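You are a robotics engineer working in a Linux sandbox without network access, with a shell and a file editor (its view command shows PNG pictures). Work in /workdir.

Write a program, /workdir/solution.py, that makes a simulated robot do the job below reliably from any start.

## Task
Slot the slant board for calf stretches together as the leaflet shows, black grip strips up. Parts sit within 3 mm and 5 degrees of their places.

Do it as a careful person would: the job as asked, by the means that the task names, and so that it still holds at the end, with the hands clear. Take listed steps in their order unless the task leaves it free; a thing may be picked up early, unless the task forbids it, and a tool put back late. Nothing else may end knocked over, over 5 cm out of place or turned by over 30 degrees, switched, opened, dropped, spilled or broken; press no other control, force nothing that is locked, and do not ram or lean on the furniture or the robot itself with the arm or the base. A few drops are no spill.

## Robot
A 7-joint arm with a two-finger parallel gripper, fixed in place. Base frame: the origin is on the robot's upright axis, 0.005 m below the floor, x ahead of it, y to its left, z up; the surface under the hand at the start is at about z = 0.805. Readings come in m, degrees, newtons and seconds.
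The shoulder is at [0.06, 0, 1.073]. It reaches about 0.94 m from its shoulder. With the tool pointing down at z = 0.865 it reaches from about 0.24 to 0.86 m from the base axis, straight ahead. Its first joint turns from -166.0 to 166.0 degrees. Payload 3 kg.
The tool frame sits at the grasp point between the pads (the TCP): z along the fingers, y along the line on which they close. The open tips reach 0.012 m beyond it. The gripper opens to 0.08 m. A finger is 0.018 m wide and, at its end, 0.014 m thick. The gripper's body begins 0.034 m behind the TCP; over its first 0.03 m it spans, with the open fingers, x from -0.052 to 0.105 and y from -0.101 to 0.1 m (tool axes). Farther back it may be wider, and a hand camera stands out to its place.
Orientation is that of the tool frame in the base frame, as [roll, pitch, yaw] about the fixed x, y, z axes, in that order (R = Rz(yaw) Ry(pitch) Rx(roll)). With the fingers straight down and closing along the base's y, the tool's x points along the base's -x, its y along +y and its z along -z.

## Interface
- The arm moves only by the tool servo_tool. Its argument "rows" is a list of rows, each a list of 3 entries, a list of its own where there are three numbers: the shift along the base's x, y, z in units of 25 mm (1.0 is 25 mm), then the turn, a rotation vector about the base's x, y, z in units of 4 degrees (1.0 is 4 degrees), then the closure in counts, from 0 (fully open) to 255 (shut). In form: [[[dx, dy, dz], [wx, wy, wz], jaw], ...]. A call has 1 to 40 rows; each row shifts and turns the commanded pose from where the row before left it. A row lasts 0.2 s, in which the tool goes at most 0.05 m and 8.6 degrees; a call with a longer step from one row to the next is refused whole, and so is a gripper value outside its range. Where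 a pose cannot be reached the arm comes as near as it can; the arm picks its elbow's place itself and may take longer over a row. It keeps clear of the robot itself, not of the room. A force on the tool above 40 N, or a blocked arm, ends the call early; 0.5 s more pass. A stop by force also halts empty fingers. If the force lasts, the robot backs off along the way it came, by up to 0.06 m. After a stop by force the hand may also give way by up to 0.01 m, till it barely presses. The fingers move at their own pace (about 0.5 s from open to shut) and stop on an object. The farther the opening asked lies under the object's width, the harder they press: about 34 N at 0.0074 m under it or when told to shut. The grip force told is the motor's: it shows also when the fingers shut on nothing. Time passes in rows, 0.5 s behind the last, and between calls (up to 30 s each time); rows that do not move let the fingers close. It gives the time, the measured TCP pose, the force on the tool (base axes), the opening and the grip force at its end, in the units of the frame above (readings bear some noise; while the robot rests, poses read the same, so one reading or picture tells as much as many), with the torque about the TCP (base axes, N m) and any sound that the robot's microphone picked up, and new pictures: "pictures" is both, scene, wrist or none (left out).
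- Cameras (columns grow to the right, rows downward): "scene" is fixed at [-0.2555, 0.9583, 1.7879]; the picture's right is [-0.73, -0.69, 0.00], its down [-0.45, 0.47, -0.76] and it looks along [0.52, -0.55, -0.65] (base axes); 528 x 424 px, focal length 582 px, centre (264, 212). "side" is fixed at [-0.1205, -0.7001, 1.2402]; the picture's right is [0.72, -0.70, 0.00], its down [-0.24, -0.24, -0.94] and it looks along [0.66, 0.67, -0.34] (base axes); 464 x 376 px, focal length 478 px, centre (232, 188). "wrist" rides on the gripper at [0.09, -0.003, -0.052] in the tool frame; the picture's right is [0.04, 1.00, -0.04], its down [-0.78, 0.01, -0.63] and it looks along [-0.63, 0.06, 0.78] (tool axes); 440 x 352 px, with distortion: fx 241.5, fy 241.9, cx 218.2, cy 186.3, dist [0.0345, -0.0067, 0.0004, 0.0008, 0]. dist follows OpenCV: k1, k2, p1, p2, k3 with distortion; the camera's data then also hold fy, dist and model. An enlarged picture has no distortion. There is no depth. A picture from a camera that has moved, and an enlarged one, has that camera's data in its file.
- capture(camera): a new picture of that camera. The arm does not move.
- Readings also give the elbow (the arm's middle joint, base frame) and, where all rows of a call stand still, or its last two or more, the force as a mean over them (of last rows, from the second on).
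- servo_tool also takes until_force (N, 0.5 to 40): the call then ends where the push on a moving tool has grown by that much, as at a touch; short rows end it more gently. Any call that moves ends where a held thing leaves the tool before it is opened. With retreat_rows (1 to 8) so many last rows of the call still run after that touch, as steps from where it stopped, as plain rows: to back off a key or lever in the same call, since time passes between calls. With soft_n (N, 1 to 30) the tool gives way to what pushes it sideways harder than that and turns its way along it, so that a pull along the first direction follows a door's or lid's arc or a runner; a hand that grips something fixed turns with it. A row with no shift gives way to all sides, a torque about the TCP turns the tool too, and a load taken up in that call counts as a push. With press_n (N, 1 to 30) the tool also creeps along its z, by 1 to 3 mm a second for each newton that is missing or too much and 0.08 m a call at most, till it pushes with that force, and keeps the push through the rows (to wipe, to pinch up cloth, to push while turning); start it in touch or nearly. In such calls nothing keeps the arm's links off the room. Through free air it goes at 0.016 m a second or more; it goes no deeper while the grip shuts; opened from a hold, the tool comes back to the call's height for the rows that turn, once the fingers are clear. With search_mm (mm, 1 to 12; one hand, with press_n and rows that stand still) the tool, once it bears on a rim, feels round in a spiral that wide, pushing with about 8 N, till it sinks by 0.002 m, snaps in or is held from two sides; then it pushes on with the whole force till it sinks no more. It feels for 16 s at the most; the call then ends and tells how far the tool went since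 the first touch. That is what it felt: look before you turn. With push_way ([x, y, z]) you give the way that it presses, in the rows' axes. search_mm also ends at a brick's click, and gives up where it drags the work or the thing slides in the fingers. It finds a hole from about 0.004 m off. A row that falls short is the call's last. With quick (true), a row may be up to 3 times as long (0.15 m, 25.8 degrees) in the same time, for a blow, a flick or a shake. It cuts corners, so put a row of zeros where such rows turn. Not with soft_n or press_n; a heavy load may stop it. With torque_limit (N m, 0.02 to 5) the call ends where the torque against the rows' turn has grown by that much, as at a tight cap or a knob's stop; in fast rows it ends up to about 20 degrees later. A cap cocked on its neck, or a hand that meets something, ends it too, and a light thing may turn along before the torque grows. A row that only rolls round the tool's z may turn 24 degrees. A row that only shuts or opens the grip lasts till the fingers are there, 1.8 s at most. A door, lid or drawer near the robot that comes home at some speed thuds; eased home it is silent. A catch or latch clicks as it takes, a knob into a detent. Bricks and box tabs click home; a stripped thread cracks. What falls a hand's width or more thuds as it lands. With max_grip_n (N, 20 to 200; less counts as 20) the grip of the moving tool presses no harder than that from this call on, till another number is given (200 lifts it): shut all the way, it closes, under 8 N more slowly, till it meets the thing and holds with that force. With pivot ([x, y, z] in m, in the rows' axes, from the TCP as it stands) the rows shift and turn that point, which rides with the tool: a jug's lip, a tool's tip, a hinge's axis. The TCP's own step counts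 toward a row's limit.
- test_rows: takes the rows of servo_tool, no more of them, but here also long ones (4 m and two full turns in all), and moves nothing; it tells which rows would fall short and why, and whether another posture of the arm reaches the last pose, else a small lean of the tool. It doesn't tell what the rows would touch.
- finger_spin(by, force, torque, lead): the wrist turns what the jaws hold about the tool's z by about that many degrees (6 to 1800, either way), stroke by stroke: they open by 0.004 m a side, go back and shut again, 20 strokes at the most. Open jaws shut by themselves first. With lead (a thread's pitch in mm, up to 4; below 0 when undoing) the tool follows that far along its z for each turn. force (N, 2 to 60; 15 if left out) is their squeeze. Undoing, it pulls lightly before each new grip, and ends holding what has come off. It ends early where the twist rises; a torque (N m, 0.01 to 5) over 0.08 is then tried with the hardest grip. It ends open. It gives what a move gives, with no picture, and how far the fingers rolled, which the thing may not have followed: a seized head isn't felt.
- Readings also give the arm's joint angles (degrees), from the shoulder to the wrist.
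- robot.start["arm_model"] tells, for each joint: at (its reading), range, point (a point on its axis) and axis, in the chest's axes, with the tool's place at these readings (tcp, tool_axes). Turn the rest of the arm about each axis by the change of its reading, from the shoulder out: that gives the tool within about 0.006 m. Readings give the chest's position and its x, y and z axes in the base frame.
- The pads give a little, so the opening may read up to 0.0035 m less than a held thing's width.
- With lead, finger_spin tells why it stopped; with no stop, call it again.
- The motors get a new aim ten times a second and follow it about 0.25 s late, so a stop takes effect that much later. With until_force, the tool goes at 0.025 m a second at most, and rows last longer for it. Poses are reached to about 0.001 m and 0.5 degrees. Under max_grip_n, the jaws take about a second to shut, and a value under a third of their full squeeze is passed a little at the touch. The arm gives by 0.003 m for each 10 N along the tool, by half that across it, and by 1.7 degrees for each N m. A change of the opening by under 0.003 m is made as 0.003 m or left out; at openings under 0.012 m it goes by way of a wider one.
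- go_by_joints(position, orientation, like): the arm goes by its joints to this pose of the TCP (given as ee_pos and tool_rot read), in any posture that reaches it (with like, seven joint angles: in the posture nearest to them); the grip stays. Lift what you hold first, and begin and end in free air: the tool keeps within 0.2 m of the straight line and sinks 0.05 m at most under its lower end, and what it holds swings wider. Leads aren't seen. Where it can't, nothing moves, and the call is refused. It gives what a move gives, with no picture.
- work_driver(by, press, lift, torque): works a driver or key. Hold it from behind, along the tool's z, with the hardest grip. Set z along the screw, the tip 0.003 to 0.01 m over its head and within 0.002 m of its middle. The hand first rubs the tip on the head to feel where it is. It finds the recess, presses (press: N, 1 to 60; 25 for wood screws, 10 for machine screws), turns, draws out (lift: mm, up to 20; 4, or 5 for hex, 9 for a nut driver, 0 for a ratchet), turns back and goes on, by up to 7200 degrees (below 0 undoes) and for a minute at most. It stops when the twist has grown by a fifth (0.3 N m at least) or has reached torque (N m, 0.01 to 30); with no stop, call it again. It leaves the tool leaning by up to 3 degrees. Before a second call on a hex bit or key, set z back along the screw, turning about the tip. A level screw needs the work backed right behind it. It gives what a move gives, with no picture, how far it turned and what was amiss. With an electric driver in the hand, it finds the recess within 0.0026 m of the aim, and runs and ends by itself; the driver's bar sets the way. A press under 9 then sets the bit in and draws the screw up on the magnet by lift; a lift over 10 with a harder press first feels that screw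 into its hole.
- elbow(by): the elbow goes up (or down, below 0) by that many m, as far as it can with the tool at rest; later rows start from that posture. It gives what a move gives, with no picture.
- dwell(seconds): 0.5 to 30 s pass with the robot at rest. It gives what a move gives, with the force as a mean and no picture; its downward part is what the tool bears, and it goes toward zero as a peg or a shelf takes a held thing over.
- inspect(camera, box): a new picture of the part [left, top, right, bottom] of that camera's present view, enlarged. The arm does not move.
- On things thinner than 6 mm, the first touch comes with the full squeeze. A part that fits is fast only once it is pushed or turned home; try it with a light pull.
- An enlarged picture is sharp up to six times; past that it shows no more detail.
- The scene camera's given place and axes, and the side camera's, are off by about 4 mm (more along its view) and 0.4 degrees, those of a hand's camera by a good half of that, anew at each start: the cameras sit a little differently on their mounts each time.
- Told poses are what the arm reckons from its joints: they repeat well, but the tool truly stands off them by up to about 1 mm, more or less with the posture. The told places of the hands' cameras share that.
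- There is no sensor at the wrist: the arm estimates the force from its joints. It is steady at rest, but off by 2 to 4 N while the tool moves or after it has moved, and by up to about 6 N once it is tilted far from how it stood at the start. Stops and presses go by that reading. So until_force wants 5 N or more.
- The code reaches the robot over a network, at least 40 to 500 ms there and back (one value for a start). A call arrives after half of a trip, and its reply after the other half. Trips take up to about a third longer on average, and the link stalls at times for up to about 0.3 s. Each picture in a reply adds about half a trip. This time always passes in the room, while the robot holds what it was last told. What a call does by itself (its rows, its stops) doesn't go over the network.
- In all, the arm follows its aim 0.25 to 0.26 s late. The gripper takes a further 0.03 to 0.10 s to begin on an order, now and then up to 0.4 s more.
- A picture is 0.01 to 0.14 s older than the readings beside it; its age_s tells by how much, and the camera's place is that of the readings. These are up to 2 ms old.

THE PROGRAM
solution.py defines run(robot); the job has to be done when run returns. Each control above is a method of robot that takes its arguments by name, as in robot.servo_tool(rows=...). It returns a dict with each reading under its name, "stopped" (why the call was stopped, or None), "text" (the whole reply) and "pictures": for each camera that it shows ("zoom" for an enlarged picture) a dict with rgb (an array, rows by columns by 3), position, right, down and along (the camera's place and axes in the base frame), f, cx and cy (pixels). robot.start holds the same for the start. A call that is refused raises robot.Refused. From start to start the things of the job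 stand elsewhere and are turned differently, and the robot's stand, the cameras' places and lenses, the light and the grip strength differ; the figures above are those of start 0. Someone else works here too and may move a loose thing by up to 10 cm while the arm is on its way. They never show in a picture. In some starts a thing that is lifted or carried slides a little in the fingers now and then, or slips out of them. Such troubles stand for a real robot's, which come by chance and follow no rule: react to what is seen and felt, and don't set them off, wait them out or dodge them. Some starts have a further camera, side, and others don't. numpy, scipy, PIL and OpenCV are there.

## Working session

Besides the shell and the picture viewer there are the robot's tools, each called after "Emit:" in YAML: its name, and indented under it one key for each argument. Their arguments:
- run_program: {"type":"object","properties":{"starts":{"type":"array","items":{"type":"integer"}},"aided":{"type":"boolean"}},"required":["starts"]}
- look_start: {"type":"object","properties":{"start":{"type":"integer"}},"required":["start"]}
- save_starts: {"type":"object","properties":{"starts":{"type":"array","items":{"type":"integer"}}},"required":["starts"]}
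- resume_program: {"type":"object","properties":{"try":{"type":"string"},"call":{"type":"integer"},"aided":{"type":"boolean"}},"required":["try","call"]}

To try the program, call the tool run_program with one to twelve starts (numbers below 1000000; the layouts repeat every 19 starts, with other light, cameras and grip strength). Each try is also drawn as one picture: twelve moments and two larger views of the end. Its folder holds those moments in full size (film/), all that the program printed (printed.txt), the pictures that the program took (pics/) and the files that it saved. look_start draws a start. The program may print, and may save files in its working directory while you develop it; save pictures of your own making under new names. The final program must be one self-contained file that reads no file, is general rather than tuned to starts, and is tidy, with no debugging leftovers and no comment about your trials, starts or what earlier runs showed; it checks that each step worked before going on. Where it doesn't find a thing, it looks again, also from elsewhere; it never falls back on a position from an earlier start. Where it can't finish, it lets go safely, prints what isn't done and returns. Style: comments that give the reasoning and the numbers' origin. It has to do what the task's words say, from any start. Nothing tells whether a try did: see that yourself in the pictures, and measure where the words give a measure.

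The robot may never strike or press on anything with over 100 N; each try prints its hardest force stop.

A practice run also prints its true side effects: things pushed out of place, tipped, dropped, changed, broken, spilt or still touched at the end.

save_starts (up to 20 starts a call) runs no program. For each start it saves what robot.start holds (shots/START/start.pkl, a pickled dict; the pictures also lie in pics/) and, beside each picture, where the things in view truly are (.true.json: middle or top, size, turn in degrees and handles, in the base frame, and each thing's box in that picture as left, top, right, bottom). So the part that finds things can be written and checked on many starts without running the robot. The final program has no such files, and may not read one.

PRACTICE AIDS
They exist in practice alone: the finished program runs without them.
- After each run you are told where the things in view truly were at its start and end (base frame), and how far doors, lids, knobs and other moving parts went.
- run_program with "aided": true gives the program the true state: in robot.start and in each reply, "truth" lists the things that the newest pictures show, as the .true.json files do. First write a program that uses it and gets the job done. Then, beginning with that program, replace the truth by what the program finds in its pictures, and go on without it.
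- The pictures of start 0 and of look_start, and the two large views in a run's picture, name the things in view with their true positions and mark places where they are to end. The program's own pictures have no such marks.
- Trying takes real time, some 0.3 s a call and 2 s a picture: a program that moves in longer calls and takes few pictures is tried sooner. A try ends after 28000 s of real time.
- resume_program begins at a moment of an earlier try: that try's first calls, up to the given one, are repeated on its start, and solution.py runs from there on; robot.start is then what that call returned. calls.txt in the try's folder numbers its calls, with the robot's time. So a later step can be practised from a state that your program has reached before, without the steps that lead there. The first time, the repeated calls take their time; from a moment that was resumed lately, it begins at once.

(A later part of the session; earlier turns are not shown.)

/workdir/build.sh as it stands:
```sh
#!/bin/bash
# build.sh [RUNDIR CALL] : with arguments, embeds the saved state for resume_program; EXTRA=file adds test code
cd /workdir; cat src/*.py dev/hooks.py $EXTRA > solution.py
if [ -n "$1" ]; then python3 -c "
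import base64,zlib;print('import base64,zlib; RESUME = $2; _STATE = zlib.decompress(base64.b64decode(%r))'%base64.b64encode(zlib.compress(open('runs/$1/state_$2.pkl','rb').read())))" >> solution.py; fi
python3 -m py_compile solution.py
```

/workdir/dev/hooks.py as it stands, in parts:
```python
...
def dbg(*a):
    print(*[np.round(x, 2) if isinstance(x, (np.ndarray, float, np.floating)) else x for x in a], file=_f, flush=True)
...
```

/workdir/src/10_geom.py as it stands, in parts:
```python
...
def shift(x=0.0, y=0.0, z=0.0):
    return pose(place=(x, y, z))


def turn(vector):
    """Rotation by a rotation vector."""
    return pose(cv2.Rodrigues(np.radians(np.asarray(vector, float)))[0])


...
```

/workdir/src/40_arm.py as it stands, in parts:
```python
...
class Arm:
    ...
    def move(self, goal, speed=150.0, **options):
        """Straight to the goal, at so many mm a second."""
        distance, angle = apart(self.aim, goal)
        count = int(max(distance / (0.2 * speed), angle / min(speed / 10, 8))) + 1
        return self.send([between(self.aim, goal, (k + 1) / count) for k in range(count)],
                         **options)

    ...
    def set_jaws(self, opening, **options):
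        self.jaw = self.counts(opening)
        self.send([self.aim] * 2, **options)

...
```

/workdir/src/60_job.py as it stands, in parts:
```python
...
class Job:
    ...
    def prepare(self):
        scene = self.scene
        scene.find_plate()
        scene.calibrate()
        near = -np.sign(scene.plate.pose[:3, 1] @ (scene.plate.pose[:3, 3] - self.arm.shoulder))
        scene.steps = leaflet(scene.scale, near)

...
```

```bash
cd /workdir; cat src/50_scene.py
```

```text
# --------------------------------------------------------------------------------------
# What is known of the work place, and the looks that keep it up to date.
# --------------------------------------------------------------------------------------

class Scene:
    def __init__(self, arm):
        self.arm = arm
        self.plate = self.held = self.desk = None
        self.steps, self.built, self.loose, self.cameras = [], [], [], []
        self.leads = []     # where parts were that are not there any more
        # Each search is made from a little elsewhere than the one before.
        self.offsets = itertools.cycle(np.array([(0, 0, 0), (55, 60, 0), (-40, -50, 0)]))
        # A first guess, good to about 15 mm: the desk is 270 mm below the shoulder.
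        self.table, self.scale = arm.shoulder[2] - 270, 1.0

    def others(self, part=None):
        parts = [self.plate, self.held] + self.built + self.loose
        return [other for other in parts if other is not None and other is not part]

    def to_come(self):
        """The parts that are not built in yet, as they will sit."""
        parts = []
        for name, place in self.steps[len(self.built):]:
            parts.append(Part(name, self.plate.pose @ place, self.scale))
            parts[-1].place = place
        return parts

    def lacks(self, part):
        """How many parts like this one are not accounted for."""
        return (sum(name == part.name for name, _ in self.steps)
                - sum(other.name == part.name for other in self.others()))

    def forget(self, part):
        self.loose.remove(part)
        self.leads.append(part.middle())

    def skyline(self):
        """A height above all parts. The finished board is at most 175 mm high."""
        return 20 + max([self.table + 175] + [part.corners()[:, 2].max() for part in self.others(self.held)])

    def crossing(self, goal):
        """The height at which the hand, and what it holds, get to a pose above all parts."""
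        arm, hang = self.arm, 0
        for polar in np.linspace(arm.polar(arm.aim), arm.polar(goal), 5):
            tool = arm.from_polar(polar)
            points = np.r_[carry(tool, hand_points(FULLY_OPEN)),
                           self.held.corners(tool) if self.held else np.zeros((0, 3))]
            hang = max(hang, tool[2, 3] - points[:, 2].min())
        return self.skyline() + hang

    def go(self, goal):
        self.arm.unwind(self.crossing(goal))
        self.arm.travel(goal, self.crossing(goal))

    def hover(self, goal):
        self.go(self.arm.drawn_in(shift(z=max(self.crossing(goal) - goal[2, 3], 0)) @ goal))

    def pictures_of(self, points, distance):
        """Look down at each point in turn, from the nearer end of the list. The camera
        zigzags, for views from along one line can't tell an edge from a stripe on the desk."""
        arm, views = self.arm, []
        if norm(points[0] - arm.pose[:3, 3]) > norm(points[-1] - arm.pose[:3, 3]):
            points = points[::-1]
        for point, pitch in zip(points, itertools.cycle((12, 28))):
            self.go(arm.viewpoint(point, distance, bearing(point - arm.shoulder), pitch))
            views.append(arm.look(point + box([-220, 220], [-220, 220], [0])))
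        return views

    def fixed_views(self, points):
        return [self.arm.look(points, camera) for camera in self.cameras]

    def facing(self, frame):
        """Tool axes, fingers down, with the camera on the robot's side along the frame's x."""
        way = frame[:3, 0] * np.sign(frame[:3, 0] @ (frame[:3, 3] - self.arm.shoulder))
        return tool_axes(bearing(way))

    # ---- the plate and the cameras -------------------------------------------------

    def find_plate(self):
        """Scan an arc in front of the robot; failing that, wider and farther ones."""
        arm = self.arm
        for reach, azimuths in ((500, range(-20, 81, 20)), (430, range(-90, 121, 21)),
                                (650, range(-90, 121, 15))):
            views = self.pictures_of([carry(shift(*arm.shoulder[:2]) @ turn(azimuth * Z),
                                            [reach, 0, self.table]) for azimuth in azimuths], 520)
            arm.camera.grey = np.median([view.rgb.mean() for view in views])
            plates = []
            for scale in (0.96, 1.04):
                plate = Part("plate", np.eye(4), scale)
                plates += find(plate, at_rest(plate, [Z], views, self.table - FELT), views, [])
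            dbg('plates', [(round(p.score, 2), p.pose[:3, 3].round(), p.scale) for p in plates])
            if plates:
                self.plate = max(plates, key=lambda plate: plate.score)
                return
        raise Trouble("the base plate is nowhere to be seen")

    def calibrate(self):
        """Views of the plate from all round give its pose, the kit's scale and the error in
        the camera's told pose; a touch ties the camera's height to the fingertips."""
        arm, plate = self.arm, self.plate
        plate.pose = shift(*plate.pose[:3, 3]) @ turn(bearing(plate.pose[:3, 0]) * Z)
        azimuth = bearing(plate.pose[:3, 3] - arm.shoulder)
        arm.camera.error, views = np.eye(4), []
        for x, distance, hand, pitch in ((0, 400, 0, 30), (0, 330, -80, 10), (-70, 190, 0, 15),
                                         (70, 190, 0, 15), (0, 330, 0, -10), (0, 260, 90, 15),
                                         (0, 330, 170, 0)):
            goal = arm.viewpoint(carry(plate.pose, x * X), distance, azimuth + hand, pitch)
            arm.travel(goal, self.table + 205 if distance > 200 else 0)
            views.append(arm.look(plate.corners()))
            if len(views) == 1:
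                fixed = [arm.look(plate.corners(), Camera(name, picture))
                         for name, picture in arm.robot.start["pictures"].items() if name != "wrist"]
        fit([plate], views, [10, 10, 15, 1e-3, 1e-3, 3], reaches=(12, 8, 8, 5, 3), scale_slack=0.05,
            camera_slack=HAND_CAMERA_SLACK)
        worst = reconcile(plate, views)
        dbg('plate', worst, [round(judge(plate, [v]), 2) for v in views], untwist(plate.pose), plate.scale * 100, untwist(arm.camera.error))
        if worst > 2.5:
            raise Trouble("the base plate has moved while it was measured")
        touch = shift(*carry(plate.pose, [15, 0, TIP])) @ self.facing(plate.pose @ turn(90 * Z))
        arm.jaw = arm.counts(0)
        self.go(shift(z=15) @ touch)
        met = arm.move(shift(z=-8) @ touch, 10, until_force=6)
        arm.nudge(-2 * Z)
        height = arm.pose[2, 3] - TIP
        dbg('touch', touch[2, 3] - arm.pose[2, 3], arm.force)
        arm.nudge(40 * Z, 100)
        arm.jaw = arm.counts(FULLY_OPEN)
        if not met:
            raise Trouble("the base plate is not where it was seen")
        reconcile(plate, views, height)
        dbg('plate', judge(plate, views), untwist(plate.pose), plate.scale * 100, untwist(arm.camera.error))
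        self.scale = plate.scale
        self.table = plate.pose[2, 3] - PLATE[2] * plate.scale
        self.cameras = [view.camera for view in fixed if self.line_up(view)]

    def line_up(self, view):
        """Correct a fixed camera by its view of the plate; it is told some 10 mm off there.

        In a flat view a shift along the slots looks nearly right, so many are tried."""
        plate, camera, results = self.plate, view.camera, []
        camera.grey = 1.1 * view.rgb.mean()
        moves = box(range(-45, 46, 3), range(-45, 46, 3), [0]) @ view.told[:3, :3].T
        for seen in best(plate, np.array([shift(*move) @ plate.pose for move in moves]), [view], 60):
            told, true = unit(carry(inv(view.told), [seen[:3, 3], plate.pose[:3, 3]]))
            camera.error = turn(np.degrees(np.cross(told, true)))
            fit([plate], [view], 1e-4, reaches=(6, 4, 2.5, 1.5, 1), camera_slack=FIXED_CAMERA_SLACK)
            results.append((judge(plate, [view]), camera.error))
        score, camera.error = max(results, key=lambda result: result[0])
        dbg('camera', camera.name, score, untwist(camera.error), view.id, [k for k, r in enumerate(results) if r[0] > score - 0.05][:5], sum(r[0] > score - 0.05 for r in results))
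        return score > SURE

    # ---- the loose parts -----------------------------------------------------------

    def survey(self):
        """Pictures of the desk on both sides of the plate and behind it."""
        desk = shift(*self.plate.pose[:2, 3], self.table + 30) @ self.facing(
            self.plate.pose @ turn(90 * Z)) @ DOWN
        spots = [(30, -700), (30, -580), (30, -460), (30, -340), (20, -220), (190, -90), (190, 0),
                 (190, 90), (0, 220), (0, 340), (0, 460), (0, 580)]
        views = self.pictures_of(carry(desk, [(x, y, 0) for x, y in spots] + next(self.offsets)), 470)
        self.desk = Desk(views, self.plate, self.table)
        return views

    def bare_desk(self):
        if self.desk.stale and not self.held:
            self.survey()
        return self.desk

    def pictures_round(self, spot):
        along = 75 * unit(np.cross(Z, spot - self.arm.shoulder))
        spot = np.r_[spot[:2], self.table + 30] + next(self.offsets) / 2
        return self.pictures_of([spot - along, spot - along, spot + along, spot + along], 420)

    def search(self):
        """Look for the missing parts where they were last, then all over the desk."""
        while self.leads:
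            self.take_stock(self.pictures_round(self.leads.pop()))
        for _ in range(2):
            if any(map(self.lacks, self.to_come())):
                self.take_stock(self.survey())

    def take_stock(self, views):
        """Drop the loose parts that the views show to be gone, and add those that they show."""
        self.loose = [part for part in self.loose if self.refresh(part, views)]
        # The most distinctive parts come first, for what is known can't be mistaken for another.
        models = [Part(name, np.eye(4), self.scale) for name in ("tall rib", "heel bar", "low rib", "slat", "wedge")]
        for part in filter(self.lacks, models):
            rough = at_rest(part, [Z], views, self.table)
            for guess in find(part, rough, views, self.others(), self.lacks(part)):
                dbg('found', guess.name, True, guess.score, guess.middle(), bearing(guess.pose[:3, 0]), lean(guess.pose), views[0].id)
                if guess.score > CLEAR or self.bears_out(guess):
                    self.loose.append(guess)
        # Any pose at all is slow to search and turns up look-alikes, so each gets a close look.
        for part in filter(self.lacks, models):
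            rough = np.r_[at_rest(part, stances(part.name), views, self.table),
                          leaning(part, views, self.table, self.others())]
            for guess in filter(self.lacks, find(part, rough, views, self.others(), self.lacks(part) + 2)):
                dbg('found', guess.name, False, guess.score, guess.middle(), guess.pose[2, :3], views[0].id)
                if self.bears_out(guess):
                    self.loose.append(guess)
                if guess.name == "heel bar" and lean(guess.pose) > 90:
                    # It is the same either way up.
                    guess.pose = guess.pose @ shift(z=-BARS["heel bar"][2] * self.scale) @ turn(180 * X)

    def bears_out(self, guess):
        """A look-alike may lie among tall things, so the hand keeps well above it. What lies
        out of the arm's reach is of no use."""
        if norm((guess.middle() - self.arm.shoulder)[:2]) > 870:
            return False
        views = self.close_views(guess.middle(), 0, guess.corners(), 400)
        fit([guess], views, 5, self.others())
        dbg('close look', guess.name, judge(guess, views, self.others()), views[0].id)
        return judge(guess, views, self.others()) > CLEAR

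    def refresh(self, part, views):
        """Correct a loose part's pose if it is in plain view. False if it is plainly gone."""
        others, top = self.others(part), part.outline()
        top = top[top[:, 2] > top[:, 2].mean()]
        views = [view for view in views if view.shows(top, others).mean() > 0.7]
        if len(views) < 2:
            return True
        seen = part.at(part.pose)
        fit([seen], views, 2, others)
        score = judge(seen, views, others)
        dbg('refresh', part.name, score, untwist(inv(part.pose) @ seen.pose))
        if score > SEEN:
            part.pose = seen.pose
        return score > GONE

    def close_views(self, point, hand, frame_points, distance=240):
        """Two views of a point, some 25 degrees apart, with the hand turned about as given."""
        arm, views = self.arm, []
        goal = arm.viewpoint(point, max(self.skyline() + 70 - point[2], distance),
                             bearing(point - arm.shoulder) + np.clip(hand, -100, 185), 15)
        for side in (-1, 1):
            self.go(arm.leant_in(goal @ shift(y=0.23 * distance * side), point))
            views.append(arm.look(frame_points))
        return views

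    def track(self, part, views, slack=5):
        """Make a loose part's pose exact; if it isn't there any more, it counts as missing.
        Only where the slack isn't enough may the pose change freely."""
        before = part.pose
        for leeway, reach in ((slack, 3), (5, 8)):
            part.pose = before
            fit([part], views, leeway, self.others(part), (reach, 4, 2.5, 1.5, 1, 0.6))
            part.score = judge(part, views, self.others(part))
            if part.score > CLEAR:
                break
        dbg('track', part.name, part.score, untwist(inv(before) @ part.pose), [v.id for v in views])
        if part.score < SEEN:
            self.forget(part)
            raise Trouble(f"the {part.name} is not where it was seen")

    # ---- the held part and the build -----------------------------------------------

    def measure_hold(self, roll=0.0, cameras=()):
        """Measure how the part sits in the fingers; it may have slid or turned between them.

        The hand's camera sees one half of it; fixed cameras add the other."""
        arm, held = self.arm, self.held
        others = self.others(held)
        views = [arm.look(held.corners(arm.pose), camera) for camera in (None, *cameras)]
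        # What counts is where the part is against the build, so the fixed cameras go by that.
        for view in views[1:]:
            whole = joined([self.plate] + self.built)
            if view.shows(self.plate.outline()).mean() > 0.3:
                fit([whole], [view], 1e-4, self.loose + [held], (4, 2.5, 1.5, 1), [2, 2, 5, 0.1, 0.1, 0.2])
        across = abs(held.pose[1, :3]) > 0.7
        # Flat faces lie flat on the pads. A wedge that is held by its edges can rock.
        rock = 7 if held.name == "wedge" and not across[1] else 0.15 + abs(roll) / 5

        def fitted(frame, slide, swing):
            seen = held.at(frame, held=True)
            # Across the jaws it can't move, but the hand stands up to 1 mm off its told pose.
            fit([seen], views, np.r_[np.where(across, 1, slide), np.where(across, swing, rock)],
                others, (5, 3, 2, 1, 0.6))
            seen.score = judge(seen, views, others)
            return seen

        seen = fitted(held.pose, 1.5, 0.8)
        dbg('hold', seen.score, [round(judge(seen, [v], others), 2) for v in views], untwist(inv(held.pose) @ seen.pose), [v.id for v in views])
        if seen.score < SURE and self.cameras and not cameras:
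            self.measure_hold(roll, self.cameras)
            return
        if seen.score < SURE:
            # Most slips are small, but a part that is held by one end may swing right down.
            dice = np.random.default_rng(0)
            slips = dice.normal(size=(40000, 6)) * dice.uniform(0, 1.5, (40000, 1))
            slips *= (7, 0, 10, rock, 20, rock)
            slips[::4, 4] = dice.uniform(-110, 110, 10000)
            scores, least = likeness(held, twists(slips) @ held.pose, views), max(seen.score + 0.08, GONE)
            scores /= 1 + norm(slips, axis=1) / 100
            for count in range(150):
                if seen.score > SURE and count > 15:
                    break
                slip = slips[scores.argmax()]
                scores[norm(slips - slip, axis=1) < 4] = 0
                slid = fitted(twist(slip) @ held.pose, 5, 5)
                if slid.score > max(seen.score, least):
                    seen = slid
                    dbg('SLID', slid.score, untwist(slid.pose @ inv(held.pose)))
        held.pose = seen.pose

    def carriers(self, name):
        below = RIBS if name == "wedge" else ["wedge"] if name in BARS else []
        return [part for part in self.built if part.name in below]

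    def seat(self, name, place):
        """Where a part has to go, by the parts that carry it: they have play in their slots."""
        goal, carriers = self.plate.pose @ place, self.carriers(name)
        if not carriers:
            return goal
        ideal, actual = carry(goal, mates(name, self.scale)), []
        for point in ideal:
            carrier = max(carriers, key=lambda part: depth_in(point, part.solids()))
            actual.append(carry(carrier.pose @ inv(self.plate.pose @ carrier.place), point))
        swing = wrap(bearing(actual[1] - actual[0]) - bearing(ideal[1] - ideal[0]))
        return shift(*np.mean(actual, 0)) @ turn(swing * Z) @ shift(*-ideal.mean(0)) @ goal

    def measure_build(self, views, parts):
        """Update the pose of the build as a whole, then those of the given parts in it."""
        whole = joined([self.plate] + self.built)
        others = [other for other in self.others(self.plate) if other not in self.built]
        fit([whole], views, [5, 5, 1, 0.02, 0.02, 2], others, (7, 4, 2.5, 1.5, 1, 0.6))
        dbg('build', judge(whole, views, others), untwist(inv(self.plate.pose) @ whole.pose), [v.id for v in views])
        if judge(whole, views, others) < GONE:
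            self.find_build()
            raise Trouble("the build is not as it was left")
        self.move_build(whole.pose)
        for part in parts:
            seen = part.at(part.pose)
            fit([seen], views, [1, 1, 0.7, 0.5, 0.3, 1], self.others(part), reaches=(2, 1.2, 0.8, 0.6))
            part.score = judge(seen, views, self.others(part))
            if part.score > SEEN:
                part.pose = seen.pose
            dbg('  ', part.name, part.score, untwist(inv(self.plate.pose @ part.place) @ seen.pose))

    def is_home(self, part):
        """Whether measure_build saw the part on its seat. A part that is down to within 2 mm
        can only be in its slots or on its pegs, so sideways the task's own 3 mm will do."""
        error = untwist(inv(self.seat(part.name, part.place)) @ part.pose)
        return part.score > SEEN and (abs(error[:3]) < (3, 3, 2)).all() and norm(error[3:]) < 3

    def move_build(self, plate_pose):
        step = plate_pose @ inv(self.plate.pose)
        for part in [self.plate] + self.built:
            part.pose = step @ part.pose

    def find_build(self):
        """Find the plate, which may have been pushed across the desk, and see what is still on
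        it. A part that has come out has to go in again, and so have all that follow it."""
        plate, others = self.plate, [self.held] if self.held else []
        whole = joined([plate] + self.built)
        views = self.pictures_round(plate.middle())
        rough = np.concatenate([resting_poses(plate, view, self.table) for view in views])
        rough = best(plate, rough[norm(middles_of(plate, rough) - plate.middle(), axis=1) < 200], views, 2000)
        # First in line is where it was, for the alarm may have been false.
        rough, most = np.r_[[plate.pose], rough], GONE
        for _ in range(12):
            if len(rough):
                whole.pose = rough[0]
                rough = rough[norm(rough[:, :3, 3] - whole.pose[:3, 3], axis=1) > 8]
                fit([whole], views, [8, 8, 1, 0.02, 0.02, 3], others, (10, 7, 4, 2.5, 1.5, 1))
                dbg('found build', judge(whole, views, others), untwist(inv(plate.pose) @ whole.pose))
                if judge(whole, views, others) > most:
                    most = judge(whole, views, others)
                    self.move_build(whole.pose)
        for k, part in enumerate(self.built):
            if not (self.refresh(part, views) and close(part.pose, plate.pose @ part.place, 6, 6)):
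                self.built, self.loose = self.built[:k], self.loose + self.built[k:]
                self.take_stock(views)
                break
            part.pose = plate.pose @ part.place
```

```bash
cd /workdir; cat dev/x_gate.py dev/x_one.py; grep -c . runs/042_start130/trace.txt; grep -n -i "DRAG\|Refused" runs/042_*/trace.txt | cut -c1-220 | head
```

```text
def peek(self, entry, what):
    arm, scene = self.arm, self.scene
    joint = carry(entry.seat, entry.mates[1]) + 30 * Z
    views = [arm.look(joint + box([-50, 50], [-50, 50], [-50, 50]), c) for c in (None, *scene.cameras)]
    rib = scene.built[0]
    for vs in [views] + [[v] for v in views]:
        r, w = rib.at(rib.pose), scene.held.at(scene.held.pose, held=True)
        others = [o for o in scene.others(rib) if o is not scene.held]
        fit([r, w], vs, [[1, 1, 0.5, 1.5, 0.3, 1], [1.5, 1, 1.5, 0.3, 1, 0.3]], others, (3, 2, 1, 0.6))
        P = inv(scene.plate.pose); side = np.sign((P @ entry.seat)[1, 3])
        rp = [carry(P @ r.stretched(), [s * GAUGE, 0, z]) for s in (-1, 1) for z in (42.5, 85)]; rp = [p for p in rp if p[1] * side > 0]
        wp = carry(P @ w.stretched(arm.pose), [[85, 0, 0], [85, 0, 43]])
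        dbg('PEEK', what, [v.id for v in vs], 'scores', judge(r, vs, others + [w]), judge(w, vs, others + [r]), 'rib', *rp, 'wedge', *wp, 'diff', (wp - rp)[:, :2].ravel())
def trial(self, dx, dy):
    arm, scene = self.arm, self.scene
    entry, views = self.entry(), []
    for side in (-1, 1):
        arm.move(shift(*40 * side * entry.seat[:3, 1]) @ shift(z=entry.gates[0] + 20) @ entry.seat @ entry.grip.frame, 100)
        views.append(arm.look(scene.plate.corners()))
    scene.measure_build(views, scene.carriers('wedge'))
    entry = self.entry(); arm.move(entry.tool(entry.gates[0] + 40)); arm.move(entry.tool(entry.gates[0] + 22), 60)
    scene.measure_hold(self.move.grip.roll, scene.cameras)
    entry = self.entry(); entry = Entry(scene.to_come()[0], entry.seat @ shift(dx, dy), entry.grip, 'x'); up = entry.up
    dbg('seat', untwist(inv(scene.plate.pose) @ entry.seat), scene.scale, 'grip', untwist(entry.grip.frame))
    clear = entry.gates[0] + 1.5; g = 42.5 * scene.scale; low = 46 * scene.scale
    arm.move(entry.tool(clear + 12), 25); arm.move(entry.tool(clear), 20)
    arm.settle(entry.tool(clear), carry(inv(entry.grip.frame), entry.mates), up)
    def at(w):
        p = ((carry(arm.pose @ inv(entry.grip.frame), entry.mates) - carry(entry.seat, entry.mates)) @ entry.seat[:3, :3])
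        dbg('AT', w, p.ravel(), 'lag', (arm.pose - arm.aim)[:3, 3] @ entry.seat[:3, :3], 'F', arm.force @ entry.seat[:3, :3]); peek(self, entry, w)
    at('clear'); arm.stir(-up, 3.5, 1.8); at('stirred')
    arm.nudge((65 - entry.height(arm.aim)) * up, 15); at('65')
    arm.nudge((low + 2 - entry.height(arm.aim)) * up, 15); at('48')
    arm.nudge((g - 3 - entry.height(arm.aim)) * up, 8); at('40')
def work(self):
    self.prepare(); scene = self.scene
    scene.hover(self.entry().tool(0)); scene.measure_hold()
    try: trial(self, 0, 0)
    except Trouble as e: dbg('TROUBLE', e)
    return True
Job.work = work; Job.leave = lambda self: None; Scene.find_build = lambda *a: None

_s1 = Job.step
def _one(self):
    self.__dict__.setdefault('last', len(self.scene.built))
    _s1(self)
    if len(self.scene.built) > self.last: self.scene.steps = self.scene.steps[:len(self.scene.built)]
Job.step = _one
Job.review = lambda self: None
719
runs/042_start130/trace.txt:364:DRAG heel bar [ 499.43 -322.41  815.61] [29.99  0.57  0.  ] [-43.6  470.27 827.61  13.6    0.     0.     0.  ]
```

```bash
cd /workdir; sed -n 360,420p runs/042_start130/trace.txt | cut -c1-260; echo; grep -n "#27[0-9] " runs/035_start122/trace.txt | cut -c1-300; ls runs/035_start122/*.pkl runs/042_start130/*.pkl
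```

```text
   #343 t696 10  [ 443.8 -382.   980.9] F [0.0, 0.3, 1.4] w 80.1 0.0 q [-40  12  -3 113  -4  68 -15] lag [-0.1 -0.5 -0.8] [ 0.  -0.1 -0.3]
   #345 t698 8  [ 492.7 -282.1  981.9] F [2.8, -0.9, 2.4] w 80.1 0.0 q [-33   8   1 118  -1  67  -5] lag [0.3 0.2 0.2] [ 0.  -0.1 -0.3]
track heel bar 0.67 [-0.06  0.39  0.01  0.6  -0.01 -0.09] [344, 346]
refresh slat 0.95 [-0.28  0.2   0.55 -1.88  0.06  0.18]
DRAG heel bar [ 499.43 -322.41  815.61] [29.99  0.57  0.  ] [-43.6  470.27 827.61  13.6    0.     0.     0.  ]
   #347 t705 17  [ 400.  -324.6  872.2] F [1.7, 0.2, 0.0] w 0.0 26.2 q [-38   7  -5 143   0  29 -14] lag [-0.5 -0.3 -0.4] [0.1 0.5 0.2]
   #348 t709 15 {'until_force': 6} [ 400.7 -324.5  827.5] F [0.6, -0.7, 1.2] w 0.0 26.5 q [-42  14  -1 143   0  22 -14] lag [ 0.2 -0.2 -0.1] [-0.1  0.   0.2]
   #349 t711 9 {'until_force': 9} [ 440.8 -323.3  829.2] F [0.2, -0.6, 0.6] w 0.0 26.4 q [-39  17   0 137   0  25 -10] lag [ 0.3  0.2 -0.4] [-0.1  0.   0.2]
   #350 t713 5  [ 439.6 -323.3  873.4] F [2.3, -1.4, -1.4] w 0.0 26.7 q [-39  11  -1 137   0  31 -10] lag [-1.2 -0.1 -0.8] [ 0. -0.  0.]
===== heel bar 4  350 cpu 151
   #351 t718 15  [ 554.7 -376.8  980.3] F [1.9, -0.6, 3.3] w 0.0 26.9 q [-35  24   0  95  -9  72 -31] lag [-0.4 -0.4  0.1] [ 0.1  0.1 -0.3]
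   #353 t720 8  [ 552.7 -265.9  980.3] F [1.7, 0.2, 1.1] w 0.0 26.9 q [-29  15   3 110  -8  68 -22] lag [-0.8  0.1  0.1] [ 0.1  0.1 -0.3]
track heel bar 0.88 [ 3.74  0.32  2.26  0.03 -1.54 -0.13] [352, 354]
grip heel bar [  10.01   -5.8    16.78   32.15 -108.54 -108.54] roll 0.0 w 33.57 49.57 114.4 [-33.82 582.34 821.66  33.37 -18.33  27.86   0.  ] (array([ 410., -532.,  874.]), array([1., 0., 0.]))
   #355 t727 17  [ 567.7 -324.9  858.6] F [0.2, -0.7, 3.9] w 49.9 0.0 q [-29  42   2  85 -16  82 -20] lag [-0.7 -0.6 -0.6] [ 0.1  0.1 -0. ]
track heel bar 0.92 [ 0.68 -0.5   0.17  0.03  0.   -0.13] [356]
   #357 t729 9 {'until_force': 9} [ 544.  -324.9  821.4] F [2.2, -1.1, 2.1] w 49.9 0.1 q [-30  42   1  91 -17  76 -19] lag [-0.4 -0.6  0.3] [ 0.  0. -0.]
   #358 t731 2  [ 544.1 -324.8  821.5] F [2.1, -0.9, 2.0] w 34.1 0.4 q [-30  42   2  91 -17  76 -19] lag [-0.3 -0.5  0.4] [ 0.  0. -0.]
   #359 t732 2  [ 544.1 -324.7  821.5] F [2.4, -0.8, 1.9] w 33.5 34.1 q [-30  42   2  91 -17  76 -19] lag [-0.3 -0.4  0.4] [ 0.  0. -0.]
   #360 t733 3  [ 543.6 -325.   851.4] F [-0.6, -0.6, -1.2] w 33.5 34.0 q [-30  39   1  92 -16  78 -20] lag [-0.8 -0.7  0.3] [ 0.  -0.1 -0. ]
===== heel bar 4 held 360 cpu 155
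   #361 t738 22  [ 402.6 -532.7 1080.5] F [3.5, 0.7, 0.5] w 33.5 34.1 q [ -62    8   -5  116   72   55 -112] lag [-1.1 -0.2  0.3] [-0.1 -0.  -0.1]
hold 0.88 [0.88] [-0.01 -0.8  -0.06 -0.   -0.02  0.19] [362]
   #363 t742 14  [ 402.7 -532.7  928.2] F [2.4, 0.0, 1.9] w 33.5 34.1 q [ -66   22    0  117   83   51 -130] lag [-0.2 -0.2 -0.1] [-0.  -0.1 -0.1]
   #364 t744 8 {'until_force': 8} [ 403.2 -532.6  891.3] F [2.8, 0.0, 1.3] w 33.5 34.1 q [ -66   27    0  116   86   50 -135] lag [ 0.3 -0.1  0. ] [-0.  -0.1 -0.1]
   #365 t746 13 {'until_force': 6} [ 402.6 -533.3  883.1] F [3.5, 0.3, 2.0] w 33.5 34.5 q [ -66   28    0  115   86   50 -135] stopped in row 9: the force on the tool changed by as much as was asked; the commanded pose now lies on the row's line, as far along 
lowered [-0.03 -0.1  -0.09] [-0.32 -0.77 -0.18]
   #366 t747 2  [ 402.6 -533.2  883.1] F [3.6, 0.2, 1.5] w 43.7 0.0 q [ -66   28    0  115   86   50 -135] lag [-0.3 -0.7 -0. ] [-0.  -0.1 -0.1]
   #367 t749 5  [ 365.  -532.4  907.2] F [4.2, -1.0, 1.5] w 43.7 0.0 q [ -68   23   -2  119   83   53 -134] lag [-0.3  0.1 -0.6] [-0.  -0.1 -0.1]
===== heel bar 4  367 cpu 155
   #368 t755 28  [ 464.6 -520.4 1069.6] F [0.8, 0.1, 1.0] w 43.7 0.0 q [ -47   13   -3  104  -11   51 -134] lag [-0.   0.2 -0.6] [ 0.2  0.  -0.1]
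   #370 t757 6  [ 353.8 -521.6 1069.3] F [1.2, 0.0, -0.3] w 43.7 0.0 q [ -52    2   -7  119   -9   45 -143] lag [-0.4 -0.2 -0.9] [ 0.2 -0.1 -0.2]
track heel bar 0.95 [-0.49 -0.54  0.82 -0.03 -0.13 -0.03] [369, 371]
grip heel bar [ 71.95   0.    -0.43 -85.89  -0.   158.19] roll 0.0 w 25.67 41.67 39.83 [-57.52 652.75 945.   147.48  17.78  27.95   0.  ] (array([ 510., -552.,  811.]), array([0., 0., 1.]))
   #372 t763 13  [ 410.5 -575.3  982. ] F [0.8, -2.2, 1.7] w 40.6 0.0 q [ -62   53   -2   48   16  108 -153] lag [ 0.1 -0.  -0.7] [-0.  -0.   0.1]
track heel bar 0.9 [ 0.2   0.12 -0.13 -0.    0.19  0.03] [373]
   #374 t765 9 {'until_force': 9} [ 410.4 -549.6  945.3] F [1.2, -2.8, 1.4] w 40.6 0.1 q [ -60   46   -2   65   16   97 -155] lag [0.1 0.7 0.1] [0.2 0.  0.1]
   #375 t767 2  [ 410.4 -549.6  945.4] F [1.3, -2.6, 1.5] w 26.5 0.1 q [ -60   46   -2   65   16   97 -155] lag [0.1 0.7 0.2] [0.2 0.  0.1]
   #376 t768 2  [ 410.4 -549.6  945.4] F [1.3, -2.8, 1.6] w 25.7 34.6 q [ -60   46   -2   65   16   97 -155] lag [0.1 0.7 0.2] [ 0.2 -0.1  0.1]
   #377 t769 3  [ 410.3 -550.1  975.2] F [2.4, -1.0, -0.6] w 25.7 33.8 q [ -61   45   -2   63   16  101 -154] lag [ 0.   0.2 -0. ] [0.2 0.  0. ]
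===== heel bar 4 held 377 cpu 158
   #378 t778 40  [ 426.1 -545.8 1142. ] F [1.5, -1.0, -0.7] w 25.7 33.7 q [-48  12 -19  99  50  67  23]
   #379 t780 13  [ 438.  -552.  1141.2] F [2.8, 0.0, 1.4] w 0.0 26.7 q [-46  10 -20 107  69  58  76] heard: thud stopped in row 13: the held thing left the tool; the commanded pose is now the measured one
TROUBLE the part has slipped out of the fingers
   #380 t782 3  [ 438.  -552.  1141.5] F [2.9, -0.3, 1.3] w 0.0 26.3 q [-46  10 -20 107  69  58  76] lag [0.  0.  0.3] [-0.1 -0.   0.2]
   #381 t783 2  [ 438.1 -552.  1141.5] F [2.9, -0.1, 1.4] w 9.9 0.0 q [-46  10 -20 107  69  58  76] lag [0.1 0.  0.3] [-0.1 -0.   0.2]
===== heel bar 4  381 cpu 158
   #382 t789 28  [ 427.6 -562.4 1159.8] F [2.5, 0.0, 0.4] w 80.1 0.1 q [-46  34 -16  55   8 102  -4] lag [-0.7 -0.3  1.4] [ 0.1 -0.1  0.2]
   #384 t791 4  [ 427.6 -562.3 1159.6] F [2.5, -0.1, -0.1] w 80.1 0.0 q [-46  34 -16  55   8 102  -4] lag [-0.7 -0.2  1.2] [ 0.1 -0.1  0.1]
   #386 t793 7  [ 537.2 -473.  1158.6] F [1.8, -3.1, 0.0] w 80.1 0.0 q [-37  33 -12  56   6 101  -2] lag [-0.1  0.   0.2] [ 0.   0.1 -0.2]
   #388 t794 4  [ 537.  -473.2 1158.6] F [1.7, -2.9, 0.1] w 80.1 0.2 q [-37  33 -12  56   6 101  -2] lag [-0.3 -0.2  0.2] [ 0.   0.1 -0.2]
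refresh slat 0.81 [ 0.21  0.18 -0.32  2.   -0.48  0.01]
found heel bar True 0.78 [ 511.32 -558.8   807.47] -174.64 2.44 383
   #390 t799 14  [ 525.2 -600.   985.1] F [2.4, -0.7, 1.6] w 80.1 0.0 q [-43  48  -9  57  -5  77 -53] lag [-0.3  0.1  0.8] [-0.2 -0.   0. ]
   #392 t802 8  [ 524.4 -501.   979.9] F [0.3, -0.8, 1.8] w 80.1 0.0 q [-37  35  -8  80  -6  74 -48] lag [-0.1  0.7 -0.2] [ 0.  -0.1 -0. ]
track heel bar 0.89 [ 0.01 -0.45  3.21 -1.61 -1.78 -0.39] [391, 393]
grip heel bar [ 0. -0.  6.  0.  0.  0.] roll 0 w 25.67 41.67 88.4 [-51.06 717.15 821.43  56.01  -0.02  -0.04   0.  ] None
   #394 t806 16  [ 510.6 -557.5  867.2] F [0.0, -1.2, 0.8] w 42.1 0.0 q [-46  43  -5  84   4  52 -58] lag [0.  0.3 0.8] [0.1 0.2 0.2]
track heel bar 0.92 [-0.08  0.35 -0.02 -0.    0.02 -0.  ] [395]
   #396 t808 10 {'until_force': 9} [ 510.8 -557.9  822.4] F [0.5, -0.5, 1.7] w 42.1 0.0 q [-46  47  -5  84   5  48 -58] lag [0.1 0.3 1. ] [0.1 0.2 0.2]
   #397 t810 2  [ 510.8 -557.8  822.3] F [0.7, -0.6, 1.6] w 27.0 0.1 q [-46  47  -5  84   5  48 -58] lag [0.1 0.4 0.9] [0.1 0.2 0.2]

287:   #270 t546 5  [318.1 636.6 854.8] F [0.2, 0.1, 1.2] w 45.6 0.2 q [ 57  40  12  93 -10  47 -15] lag [-0.2 -0.1  0. ] [-0.6  0.3  0. ]
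289:   #271 t553 28  [606.4   6.5 985. ] F [-1.0, -0.4, 0.8] w 45.6 0.0 q [ 17  13 -15 112  -2  68 -23] lag [ 0.4 -1.1 -0.5] [0.1 0.5 0.1]
290:   #273 t556 8  [557.5 106.7 985.6] F [0.3, -1.1, 1.0] w 45.6 0.1 q [ 23   7 -10 120  -2  67 -12] lag [-0.6 -0.3  0.1] [-0.   0.4  0.1]
294:   #275 t560 16  [559.6  50.9 876.2] F [2.1, 1.7, 1.5] w 41.7 0.0 q [ 18  11 -12 137   4  31 -23] lag [-0.  -0.3 -0.4] [ 0.1  0.2 -0.1]
296:   #277 t563 10 {'until_force': 9} [559.4  50.7 831. ] F [1.3, 0.9, -0.4] w 41.7 0.1 q [ 17  18 -10 136   7  25 -25] lag [-0.  -0.7 -0.4] [ 0.1  0.2 -0.1]
297:   #278 t564 2  [559.3  49.8 831.9] F [-0.8, 2.1, 0.7] w 25.2 43.0 q [ 17  17 -10 136   7  25 -25] stops so far: 1, the hardest at 87 N stopped in row 1: the force on the tool passed its limit at 87 N (the readings are from after the stop); the commanded pose is now the measured one lag [0. 0. 0
298:   #279 t566 3  [559.5  50.1 862. ] F [2.0, 0.8, -1.4] w 25.2 43.1 q [ 17  13 -11 137   5  29 -23] stops so far: 1, the hardest at 87 N lag [0.3 0.3 0.1] [-0. -0. -0.]
runs/035_start122/log.pkl
runs/035_start122/state_112.pkl
runs/035_start122/state_116.pkl
runs/035_start122/state_128.pkl
runs/035_start122/state_148.pkl
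runs/035_start122/state_165.pkl
runs/035_start122/state_190.pkl
runs/035_start122/state_194.pkl
runs/035_start122/state_203.pkl
runs/035_start122/state_226.pkl
runs/035_start122/state_230.pkl
runs/035_start122/state_263.pkl
runs/035_start122/state_270.pkl
runs/035_start122/state_279.pkl
runs/035_start122/state_296.pkl
runs/035_start122/state_300.pkl
runs/035_start122/state_312.pkl
runs/035_start122/state_32.pkl
runs/035_start122/state_329.pkl
runs/035_start122/state_354.pkl
runs/035_start122/state_358.pkl
runs/035_start122/state_395.pkl
runs/035_start122/state_405.pkl
runs/035_start122/state_414.pkl
runs/035_start122/state_439.pkl
runs/035_start122/state_443.pkl
runs/035_start122/state_452.pkl
runs/035_start122/state_477.pkl
runs/035_start122/state_481.pkl
runs/035_start122/state_490.pkl
runs/035_start122/state_515.pkl
runs/035_start122/state_519.pkl
runs/035_start122/state_528.pkl
runs/035_start122/state_553.pkl
runs/035_start122/state_65.pkl
runs/035_start122/state_82.pkl
runs/035_start122/state_86.pkl
runs/035_start122/state_95.pkl
runs/042_start130/log.pkl
runs/042_start130/state_123.pkl
runs/042_start130/state_127.pkl
runs/042_start130/state_137.pkl
runs/042_start130/state_169.pkl
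runs/042_start130/state_173.pkl
runs/042_start130/state_183.pkl
runs/042_start130/state_206.pkl
runs/042_start130/state_210.pkl
runs/042_start130/state_244.pkl
runs/042_start130/state_251.pkl
runs/042_start130/state_261.pkl
runs/042_start130/state_264.pkl
runs/042_start130/state_286.pkl
runs/042_start130/state_308.pkl
runs/042_start130/state_32.pkl
runs/042_start130/state_330.pkl
runs/042_start130/state_350.pkl
runs/042_start130/state_360.pkl
runs/042_start130/state_367.pkl
runs/042_start130/state_377.pkl
runs/042_start130/state_381.pkl
runs/042_start130/state_399.pkl
runs/042_start130/state_417.pkl
runs/042_start130/state_421.pkl
runs/042_start130/state_431.pkl
runs/042_start130/state_458.pkl
runs/042_start130/state_462.pkl
runs/042_start130/state_472.pkl
runs/042_start130/state_499.pkl
runs/042_start130/state_503.pkl
runs/042_start130/state_513.pkl
runs/042_start130/state_538.pkl
runs/042_start130/state_542.pkl
runs/042_start130/state_552.pkl
runs/042_start130/state_577.pkl
runs/042_start130/state_581.pkl
runs/042_start130/state_591.pkl
runs/042_start130/state_616.pkl
runs/042_start130/state_66.pkl
runs/042_start130/state_83.pkl
runs/042_start130/state_87.pkl
runs/042_start130/state_97.pkl
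```

```bash
cd /workdir; for f in runs/03[3-9]_start1*/trace.txt runs/04*_start1*/trace.txt; do grep -B3 -H "passed its limit" $f | cut -c1-250; done | head -60; grep -l "passed its limit" runs/*/trace.txt | wc -l; grep -h "passed its limit" runs/*/trace.txt | sed 's/q \[.*\] stops/ stops/' | cut -c1-200
```

```text
runs/035_start120/trace.txt-DRAG low rib [511.44 209.28 823.18] [67.61 18.12  0.  ] [ 24.87 497.69 840.96  20.13   0.    -0.     0.  ]
runs/035_start120/trace.txt-   #192 t324 20  [511.6 209.3 886.1] F [1.0, -0.8, -1.5] w 0.0 26.7 q [ 15   9   9 137  -2  33 -18] lag [0.2 0.  0.1] [-0.   0.3 -0. ]
runs/035_start120/trace.txt-   #193 t328 18 {'until_force': 6} [511.7 209.1 841.5] F [0.2, 0.2, -0.4] w 0.0 27.2 q [ 18  15   5 137  -3  26 -17] stopped in row 17: the force on the tool changed by as much as was asked; the commanded pose now lies on 
runs/035_start120/trace.txt:   #194 t331 15 {'press_n': 5} [544.4 219.  841.6] F [0.0, 0.6, 0.8] w 0.0 0.2 q [ 18  19   5 130  -3  29 -17] stops so far: 1, the hardest at 52 N stopped in row 9: the force on the tool passed its limit at 52 N (the read
runs/035_start122/trace.txt-   #275 t560 16  [559.6  50.9 876.2] F [2.1, 1.7, 1.5] w 41.7 0.0 q [ 18  11 -12 137   4  31 -23] lag [-0.  -0.3 -0.4] [ 0.1  0.2 -0.1]
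runs/035_start122/trace.txt-track heel bar 0.81 [-0.19  0.34 -0.22  0.    0.04  0.01] [276]
runs/035_start122/trace.txt-   #277 t563 10 {'until_force': 9} [559.4  50.7 831. ] F [1.3, 0.9, -0.4] w 41.7 0.1 q [ 17  18 -10 136   7  25 -25] lag [-0.  -0.7 -0.4] [ 0.1  0.2 -0.1]
runs/035_start122/trace.txt:   #278 t564 2  [559.3  49.8 831.9] F [-0.8, 2.1, 0.7] w 25.2 43.0 q [ 17  17 -10 136   7  25 -25] stops so far: 1, the hardest at 87 N stopped in row 1: the force on the tool passed its limit at 87 N (the readings are fro
runs/035_start125/trace.txt-   #195 t359 15  [639.4  49.8 880. ] F [-0.3, -0.4, 0.7] w 41.5 0.2 q [ -7  21  12 120  -7  38 -42] lag [0.2 0.3 0.1] [-0.   0.2  0.3]
runs/035_start125/trace.txt-track heel bar 0.92 [-0.02 -0.01 -0.17 -0.    0.01 -0.01] [196]
runs/035_start125/trace.txt-   #197 t361 10 {'until_force': 9} [639.1  49.3 834.5] F [-0.6, -0.8, 0.3] w 41.5 0.1 q [ -6  27  10 120  -8  33 -41] lag [-0.  -0.1 -0.3] [-0.  0.  0.]
runs/035_start125/trace.txt:   #198 t362 2  [639.2  49.2 835. ] F [-0.2, -1.8, 0.2] w 25.4 37.8 q [ -6  27  10 120  -8  33 -41] stops so far: 1, the hardest at 40 N stopped in row 2: the force on the tool passed its limit at 40 N (the readings are fr
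runs/042_start130/trace.txt-track heel bar 0.92 [-0.08  0.35 -0.02 -0.    0.02 -0.  ] [395]
runs/042_start130/trace.txt-   #396 t808 10 {'until_force': 9} [ 510.8 -557.9  822.4] F [0.5, -0.5, 1.7] w 42.1 0.0 q [-46  47  -5  84   5  48 -58] lag [0.1 0.3 1. ] [0.1 0.2 0.2]
runs/042_start130/trace.txt-   #397 t810 2  [ 510.8 -557.8  822.3] F [0.7, -0.6, 1.6] w 27.0 0.1 q [-46  47  -5  84   5  48 -58] lag [0.1 0.4 0.9] [0.1 0.2 0.2]
runs/042_start130/trace.txt:   #398 t810 2  [ 510.8 -557.8  822.5] F [1.3, -0.1, 0.5] w 27.3 4.4 q [-46  47  -5  84   5  48 -58] stops so far: 1, the hardest at 40 N stopped in row 1: the force on the tool passed its limit at 40 N (the readings are f
6
   #240 t436 2  [ 577.1 -230.   845.6] F [-0.2, -0.5, 3.2] w 25.9 28.6  stops so far: 1, the hardest at 40 N stopped in row 2: the force on the tool passed its limit at 40 N (the readings are from aft
   #239 t433 16  [ 499.9 -464.6 1062.7] F [-1.5, 4.6, 0.8] w 27.5 0.1  stops so far: 1, the hardest at 40 N stopped in row 14: the force on the tool passed its limit at 40 N (the readings are from aft
TROUBLE the arm stopped on its way (stopped in row 14: the force on the tool passed its limit at 40 N (the readings are from after the stop); the commanded pose is now the measured one)
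   #246 t448 15  [ 499.6 -463.  1063.7] F [-1.3, 4.6, 2.8] w 27.5 0.1  stops so far: 2, the hardest at 67 N stopped in row 14: the force on the tool passed its limit at 67 N (the readings are from aft
TROUBLE the arm stopped on its way (stopped in row 14: the force on the tool passed its limit at 67 N (the readings are from after the stop); the commanded pose is now the measured one)
   #253 t462 16  [ 502.  -465.7 1061.3] F [0.5, 4.2, 0.9] w 27.5 0.1  stops so far: 3, the hardest at 68 N stopped in row 15: the force on the tool passed its limit at 68 N (the readings are from afte
TROUBLE the arm stopped on its way (stopped in row 15: the force on the tool passed its limit at 68 N (the readings are from after the stop); the commanded pose is now the measured one)
   #260 t477 16  [ 498.8 -463.  1064.2] F [-1.5, 4.3, 2.6] w 27.1 0.0  stops so far: 4, the hardest at 117 N stopped in row 14: the force on the tool passed its limit at 117 N (the readings are from a
TROUBLE the arm stopped on its way (stopped in row 14: the force on the tool passed its limit at 117 N (the readings are from after the stop); the commanded pose is now the measured one)
   #267 t492 15  [ 499.3 -463.  1063.8] F [-0.4, 3.6, 0.3] w 27.5 0.0  stops so far: 5, the hardest at 117 N stopped in row 14: the force on the tool passed its limit at 44 N (the readings are from af
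TROUBLE the arm stopped on its way (stopped in row 14: the force on the tool passed its limit at 44 N (the readings are from after the stop); the commanded pose is now the measured one)
   #274 t506 16  [ 499.4 -463.4 1064.1] F [-0.3, 2.7, 0.5] w 27.3 0.1  stops so far: 6, the hardest at 117 N stopped in row 14: the force on the tool passed its limit at 40 N (the readings are from af
TROUBLE the arm stopped on its way (stopped in row 14: the force on the tool passed its limit at 40 N (the readings are from after the stop); the commanded pose is now the measured one)
   #194 t331 15 {'press_n': 5} [544.4 219.  841.6] F [0.0, 0.6, 0.8] w 0.0 0.2  stops so far: 1, the hardest at 52 N stopped in row 9: the force on the tool passed its limit at 52 N (the readings are 
   #278 t564 2  [559.3  49.8 831.9] F [-0.8, 2.1, 0.7] w 25.2 43.0  stops so far: 1, the hardest at 87 N stopped in row 1: the force on the tool passed its limit at 87 N (the readings are from after t
   #198 t362 2  [639.2  49.2 835. ] F [-0.2, -1.8, 0.2] w 25.4 37.8  stops so far: 1, the hardest at 40 N stopped in row 2: the force on the tool passed its limit at 40 N (the readings are from after 
   #398 t810 2  [ 510.8 -557.8  822.5] F [1.3, -0.1, 0.5] w 27.3 4.4  stops so far: 1, the hardest at 40 N stopped in row 1: the force on the tool passed its limit at 40 N (the readings are from after
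```

```bash
cd /workdir; cat > dev/x_jaw.py <<'EOF'

def work(self):
    self.prepare(); arm = self.arm; arm.aim = arm.pose; home = arm.pose; w = 25.7
    dice = np.random.default_rng(1)
    def direct(): arm.set_jaws(0)
    def two(): arm.set_jaws(w + 1); arm.set_jaws(0)
    def three(): arm.set_jaws(w + 1); arm.set_jaws(w - 2.3); arm.set_jaws(0)
    def soft(): arm.set_jaws(0, max_grip_n=20); arm.set_jaws(0, max_grip_n=200)
    for m in METHODS:
        dbg('METHOD', m)
        for k in range(REPEAT):
            locals()[m]()
            arm.set_jaws(w + 16)
            arm.move(home @ shift(dice.uniform(-3, 3), dice.uniform(-1.5, 1.5), dice.uniform(-1, 1)) @ turn(dice.uniform(-1, 1, 3)), 20)
    return True
Job.work = work; Job.leave = lambda self: None
METHODS = ['direct', 'two', 'three', 'soft']; REPEAT = 25
EOF
EXTRA=dev/x_jaw.py ./build.sh 035_start122 270
```

```text
(no output)
```

Emit:
resume_program:
  try: "035_start122"
  call: 277
  aided: true

```text
start 122: the program ran to its end; ended at 1092 s after 400 calls; force stops 1, the hardest at 87 N; side effects: the hand isn't clear of sb heel; picture: runs/043_start122/film.png
truly, at the start (base frame, m): base plate middle [0.357, 0.324, 0.805], turned -52.0 degrees; low cross rib middle [0.478, 0.151, 0.834], turned 135.0 degrees; tall cross rib middle [0.523, 0.106, 0.853], turned 136.0 degrees; wedge side middle [0.477, 0.434, 0.869], turned 130.0 degrees; wedge side middle [0.53, 0.477, 0.869], turned 130.0 degrees; heel bar middle [0.56, 0.052, 0.82], turned 116.0 degrees; tread slat middle [0.013, 0.73, 0.804], turned -65.0 degrees; tread slat middle [0.104, 0.556, 0.811], turned -46.0 degrees; tread slat middle [0.141, 0.508, 0.811], turned 126.0 degrees; tread slat middle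 [0.179, 0.463, 0.811], turned 130.0 degrees; tread slat middle [0.595, -0.037, 0.811], turned 134.0 degrees; tread board middle [0.128, 0.55, 0.8], turned -49.0 degrees; wedge board middle [0.504, 0.455, 0.807], turned -50.0 degrees; middle bench drawer middle [0.417, 0.4, 0.664], slid to 0.0 (shut 0.0, open 0.36)
truly, at the end (base frame, m): base plate middle [0.357, 0.324, 0.805], turned -52.0 degrees; low cross rib middle [0.327, 0.363, 0.832], turned 129.0 degrees; tall cross rib middle [0.409, 0.259, 0.851], turned 129.0 degrees; wedge side middle [0.315, 0.291, 0.881], turned -52.0 degrees; wedge side middle [0.399, 0.358, 0.881], turned -52.0 degrees; heel bar middle [0.559, 0.051, 0.82], turned 116.0 degrees; tread slat middle [0.013, 0.73, 0.804], turned -65.0 degrees; tread slat middle [0.104, 0.556, 0.811], turned -46.0 degrees; tread slat middle [0.141, 0.508, 0.811], turned 126.0 degrees; tread slat middle [0.318, 0.606, 0.804], turned 180.0 degrees; tread slat middle [0.595, -0.038, 0.811], turned 134.0 degrees; rib board middle [0.548, 0.081, 0.806], turned -45.0 degrees; hold timer middle [0.699, 0.169, 0.825], turned -43.0 degrees; add key middle [0.673, 0.2, 0.854], slid to -0.0 (shut 0.0, open 0.002); start key middle [0.703, 0.173, 0.854], slid to -0.0 (shut 0.0, open 0.002); clear key middle [0.732, 0.146, 0.854], slid to -0.0 (shut 0.0, open 0.002)
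truly, parts that move: middle bench drawer slides from 0 (shut) to 360 (open) mm: 0 at the start, 0 to 0 on the way, 0 at the end; add key slides from 0 (shut) to 2 (open) mm: -0 at the start, -0 to -0 on the way, -0 at the end; mat spray trigger turns from 0 (shut) to 20 (open) degrees: -0 at the start, -0 to -0 on the way, -0 at the end; start key slides from 0 (shut) to 2 (open) mm: -0 at the start, -0 to -0 on the way, -0 at the end; clear key slides from 0 (shut) to 2 (open) mm: -0 at the start, -0 to -0 on the way, -0 at the end
The slant board is put together.
```

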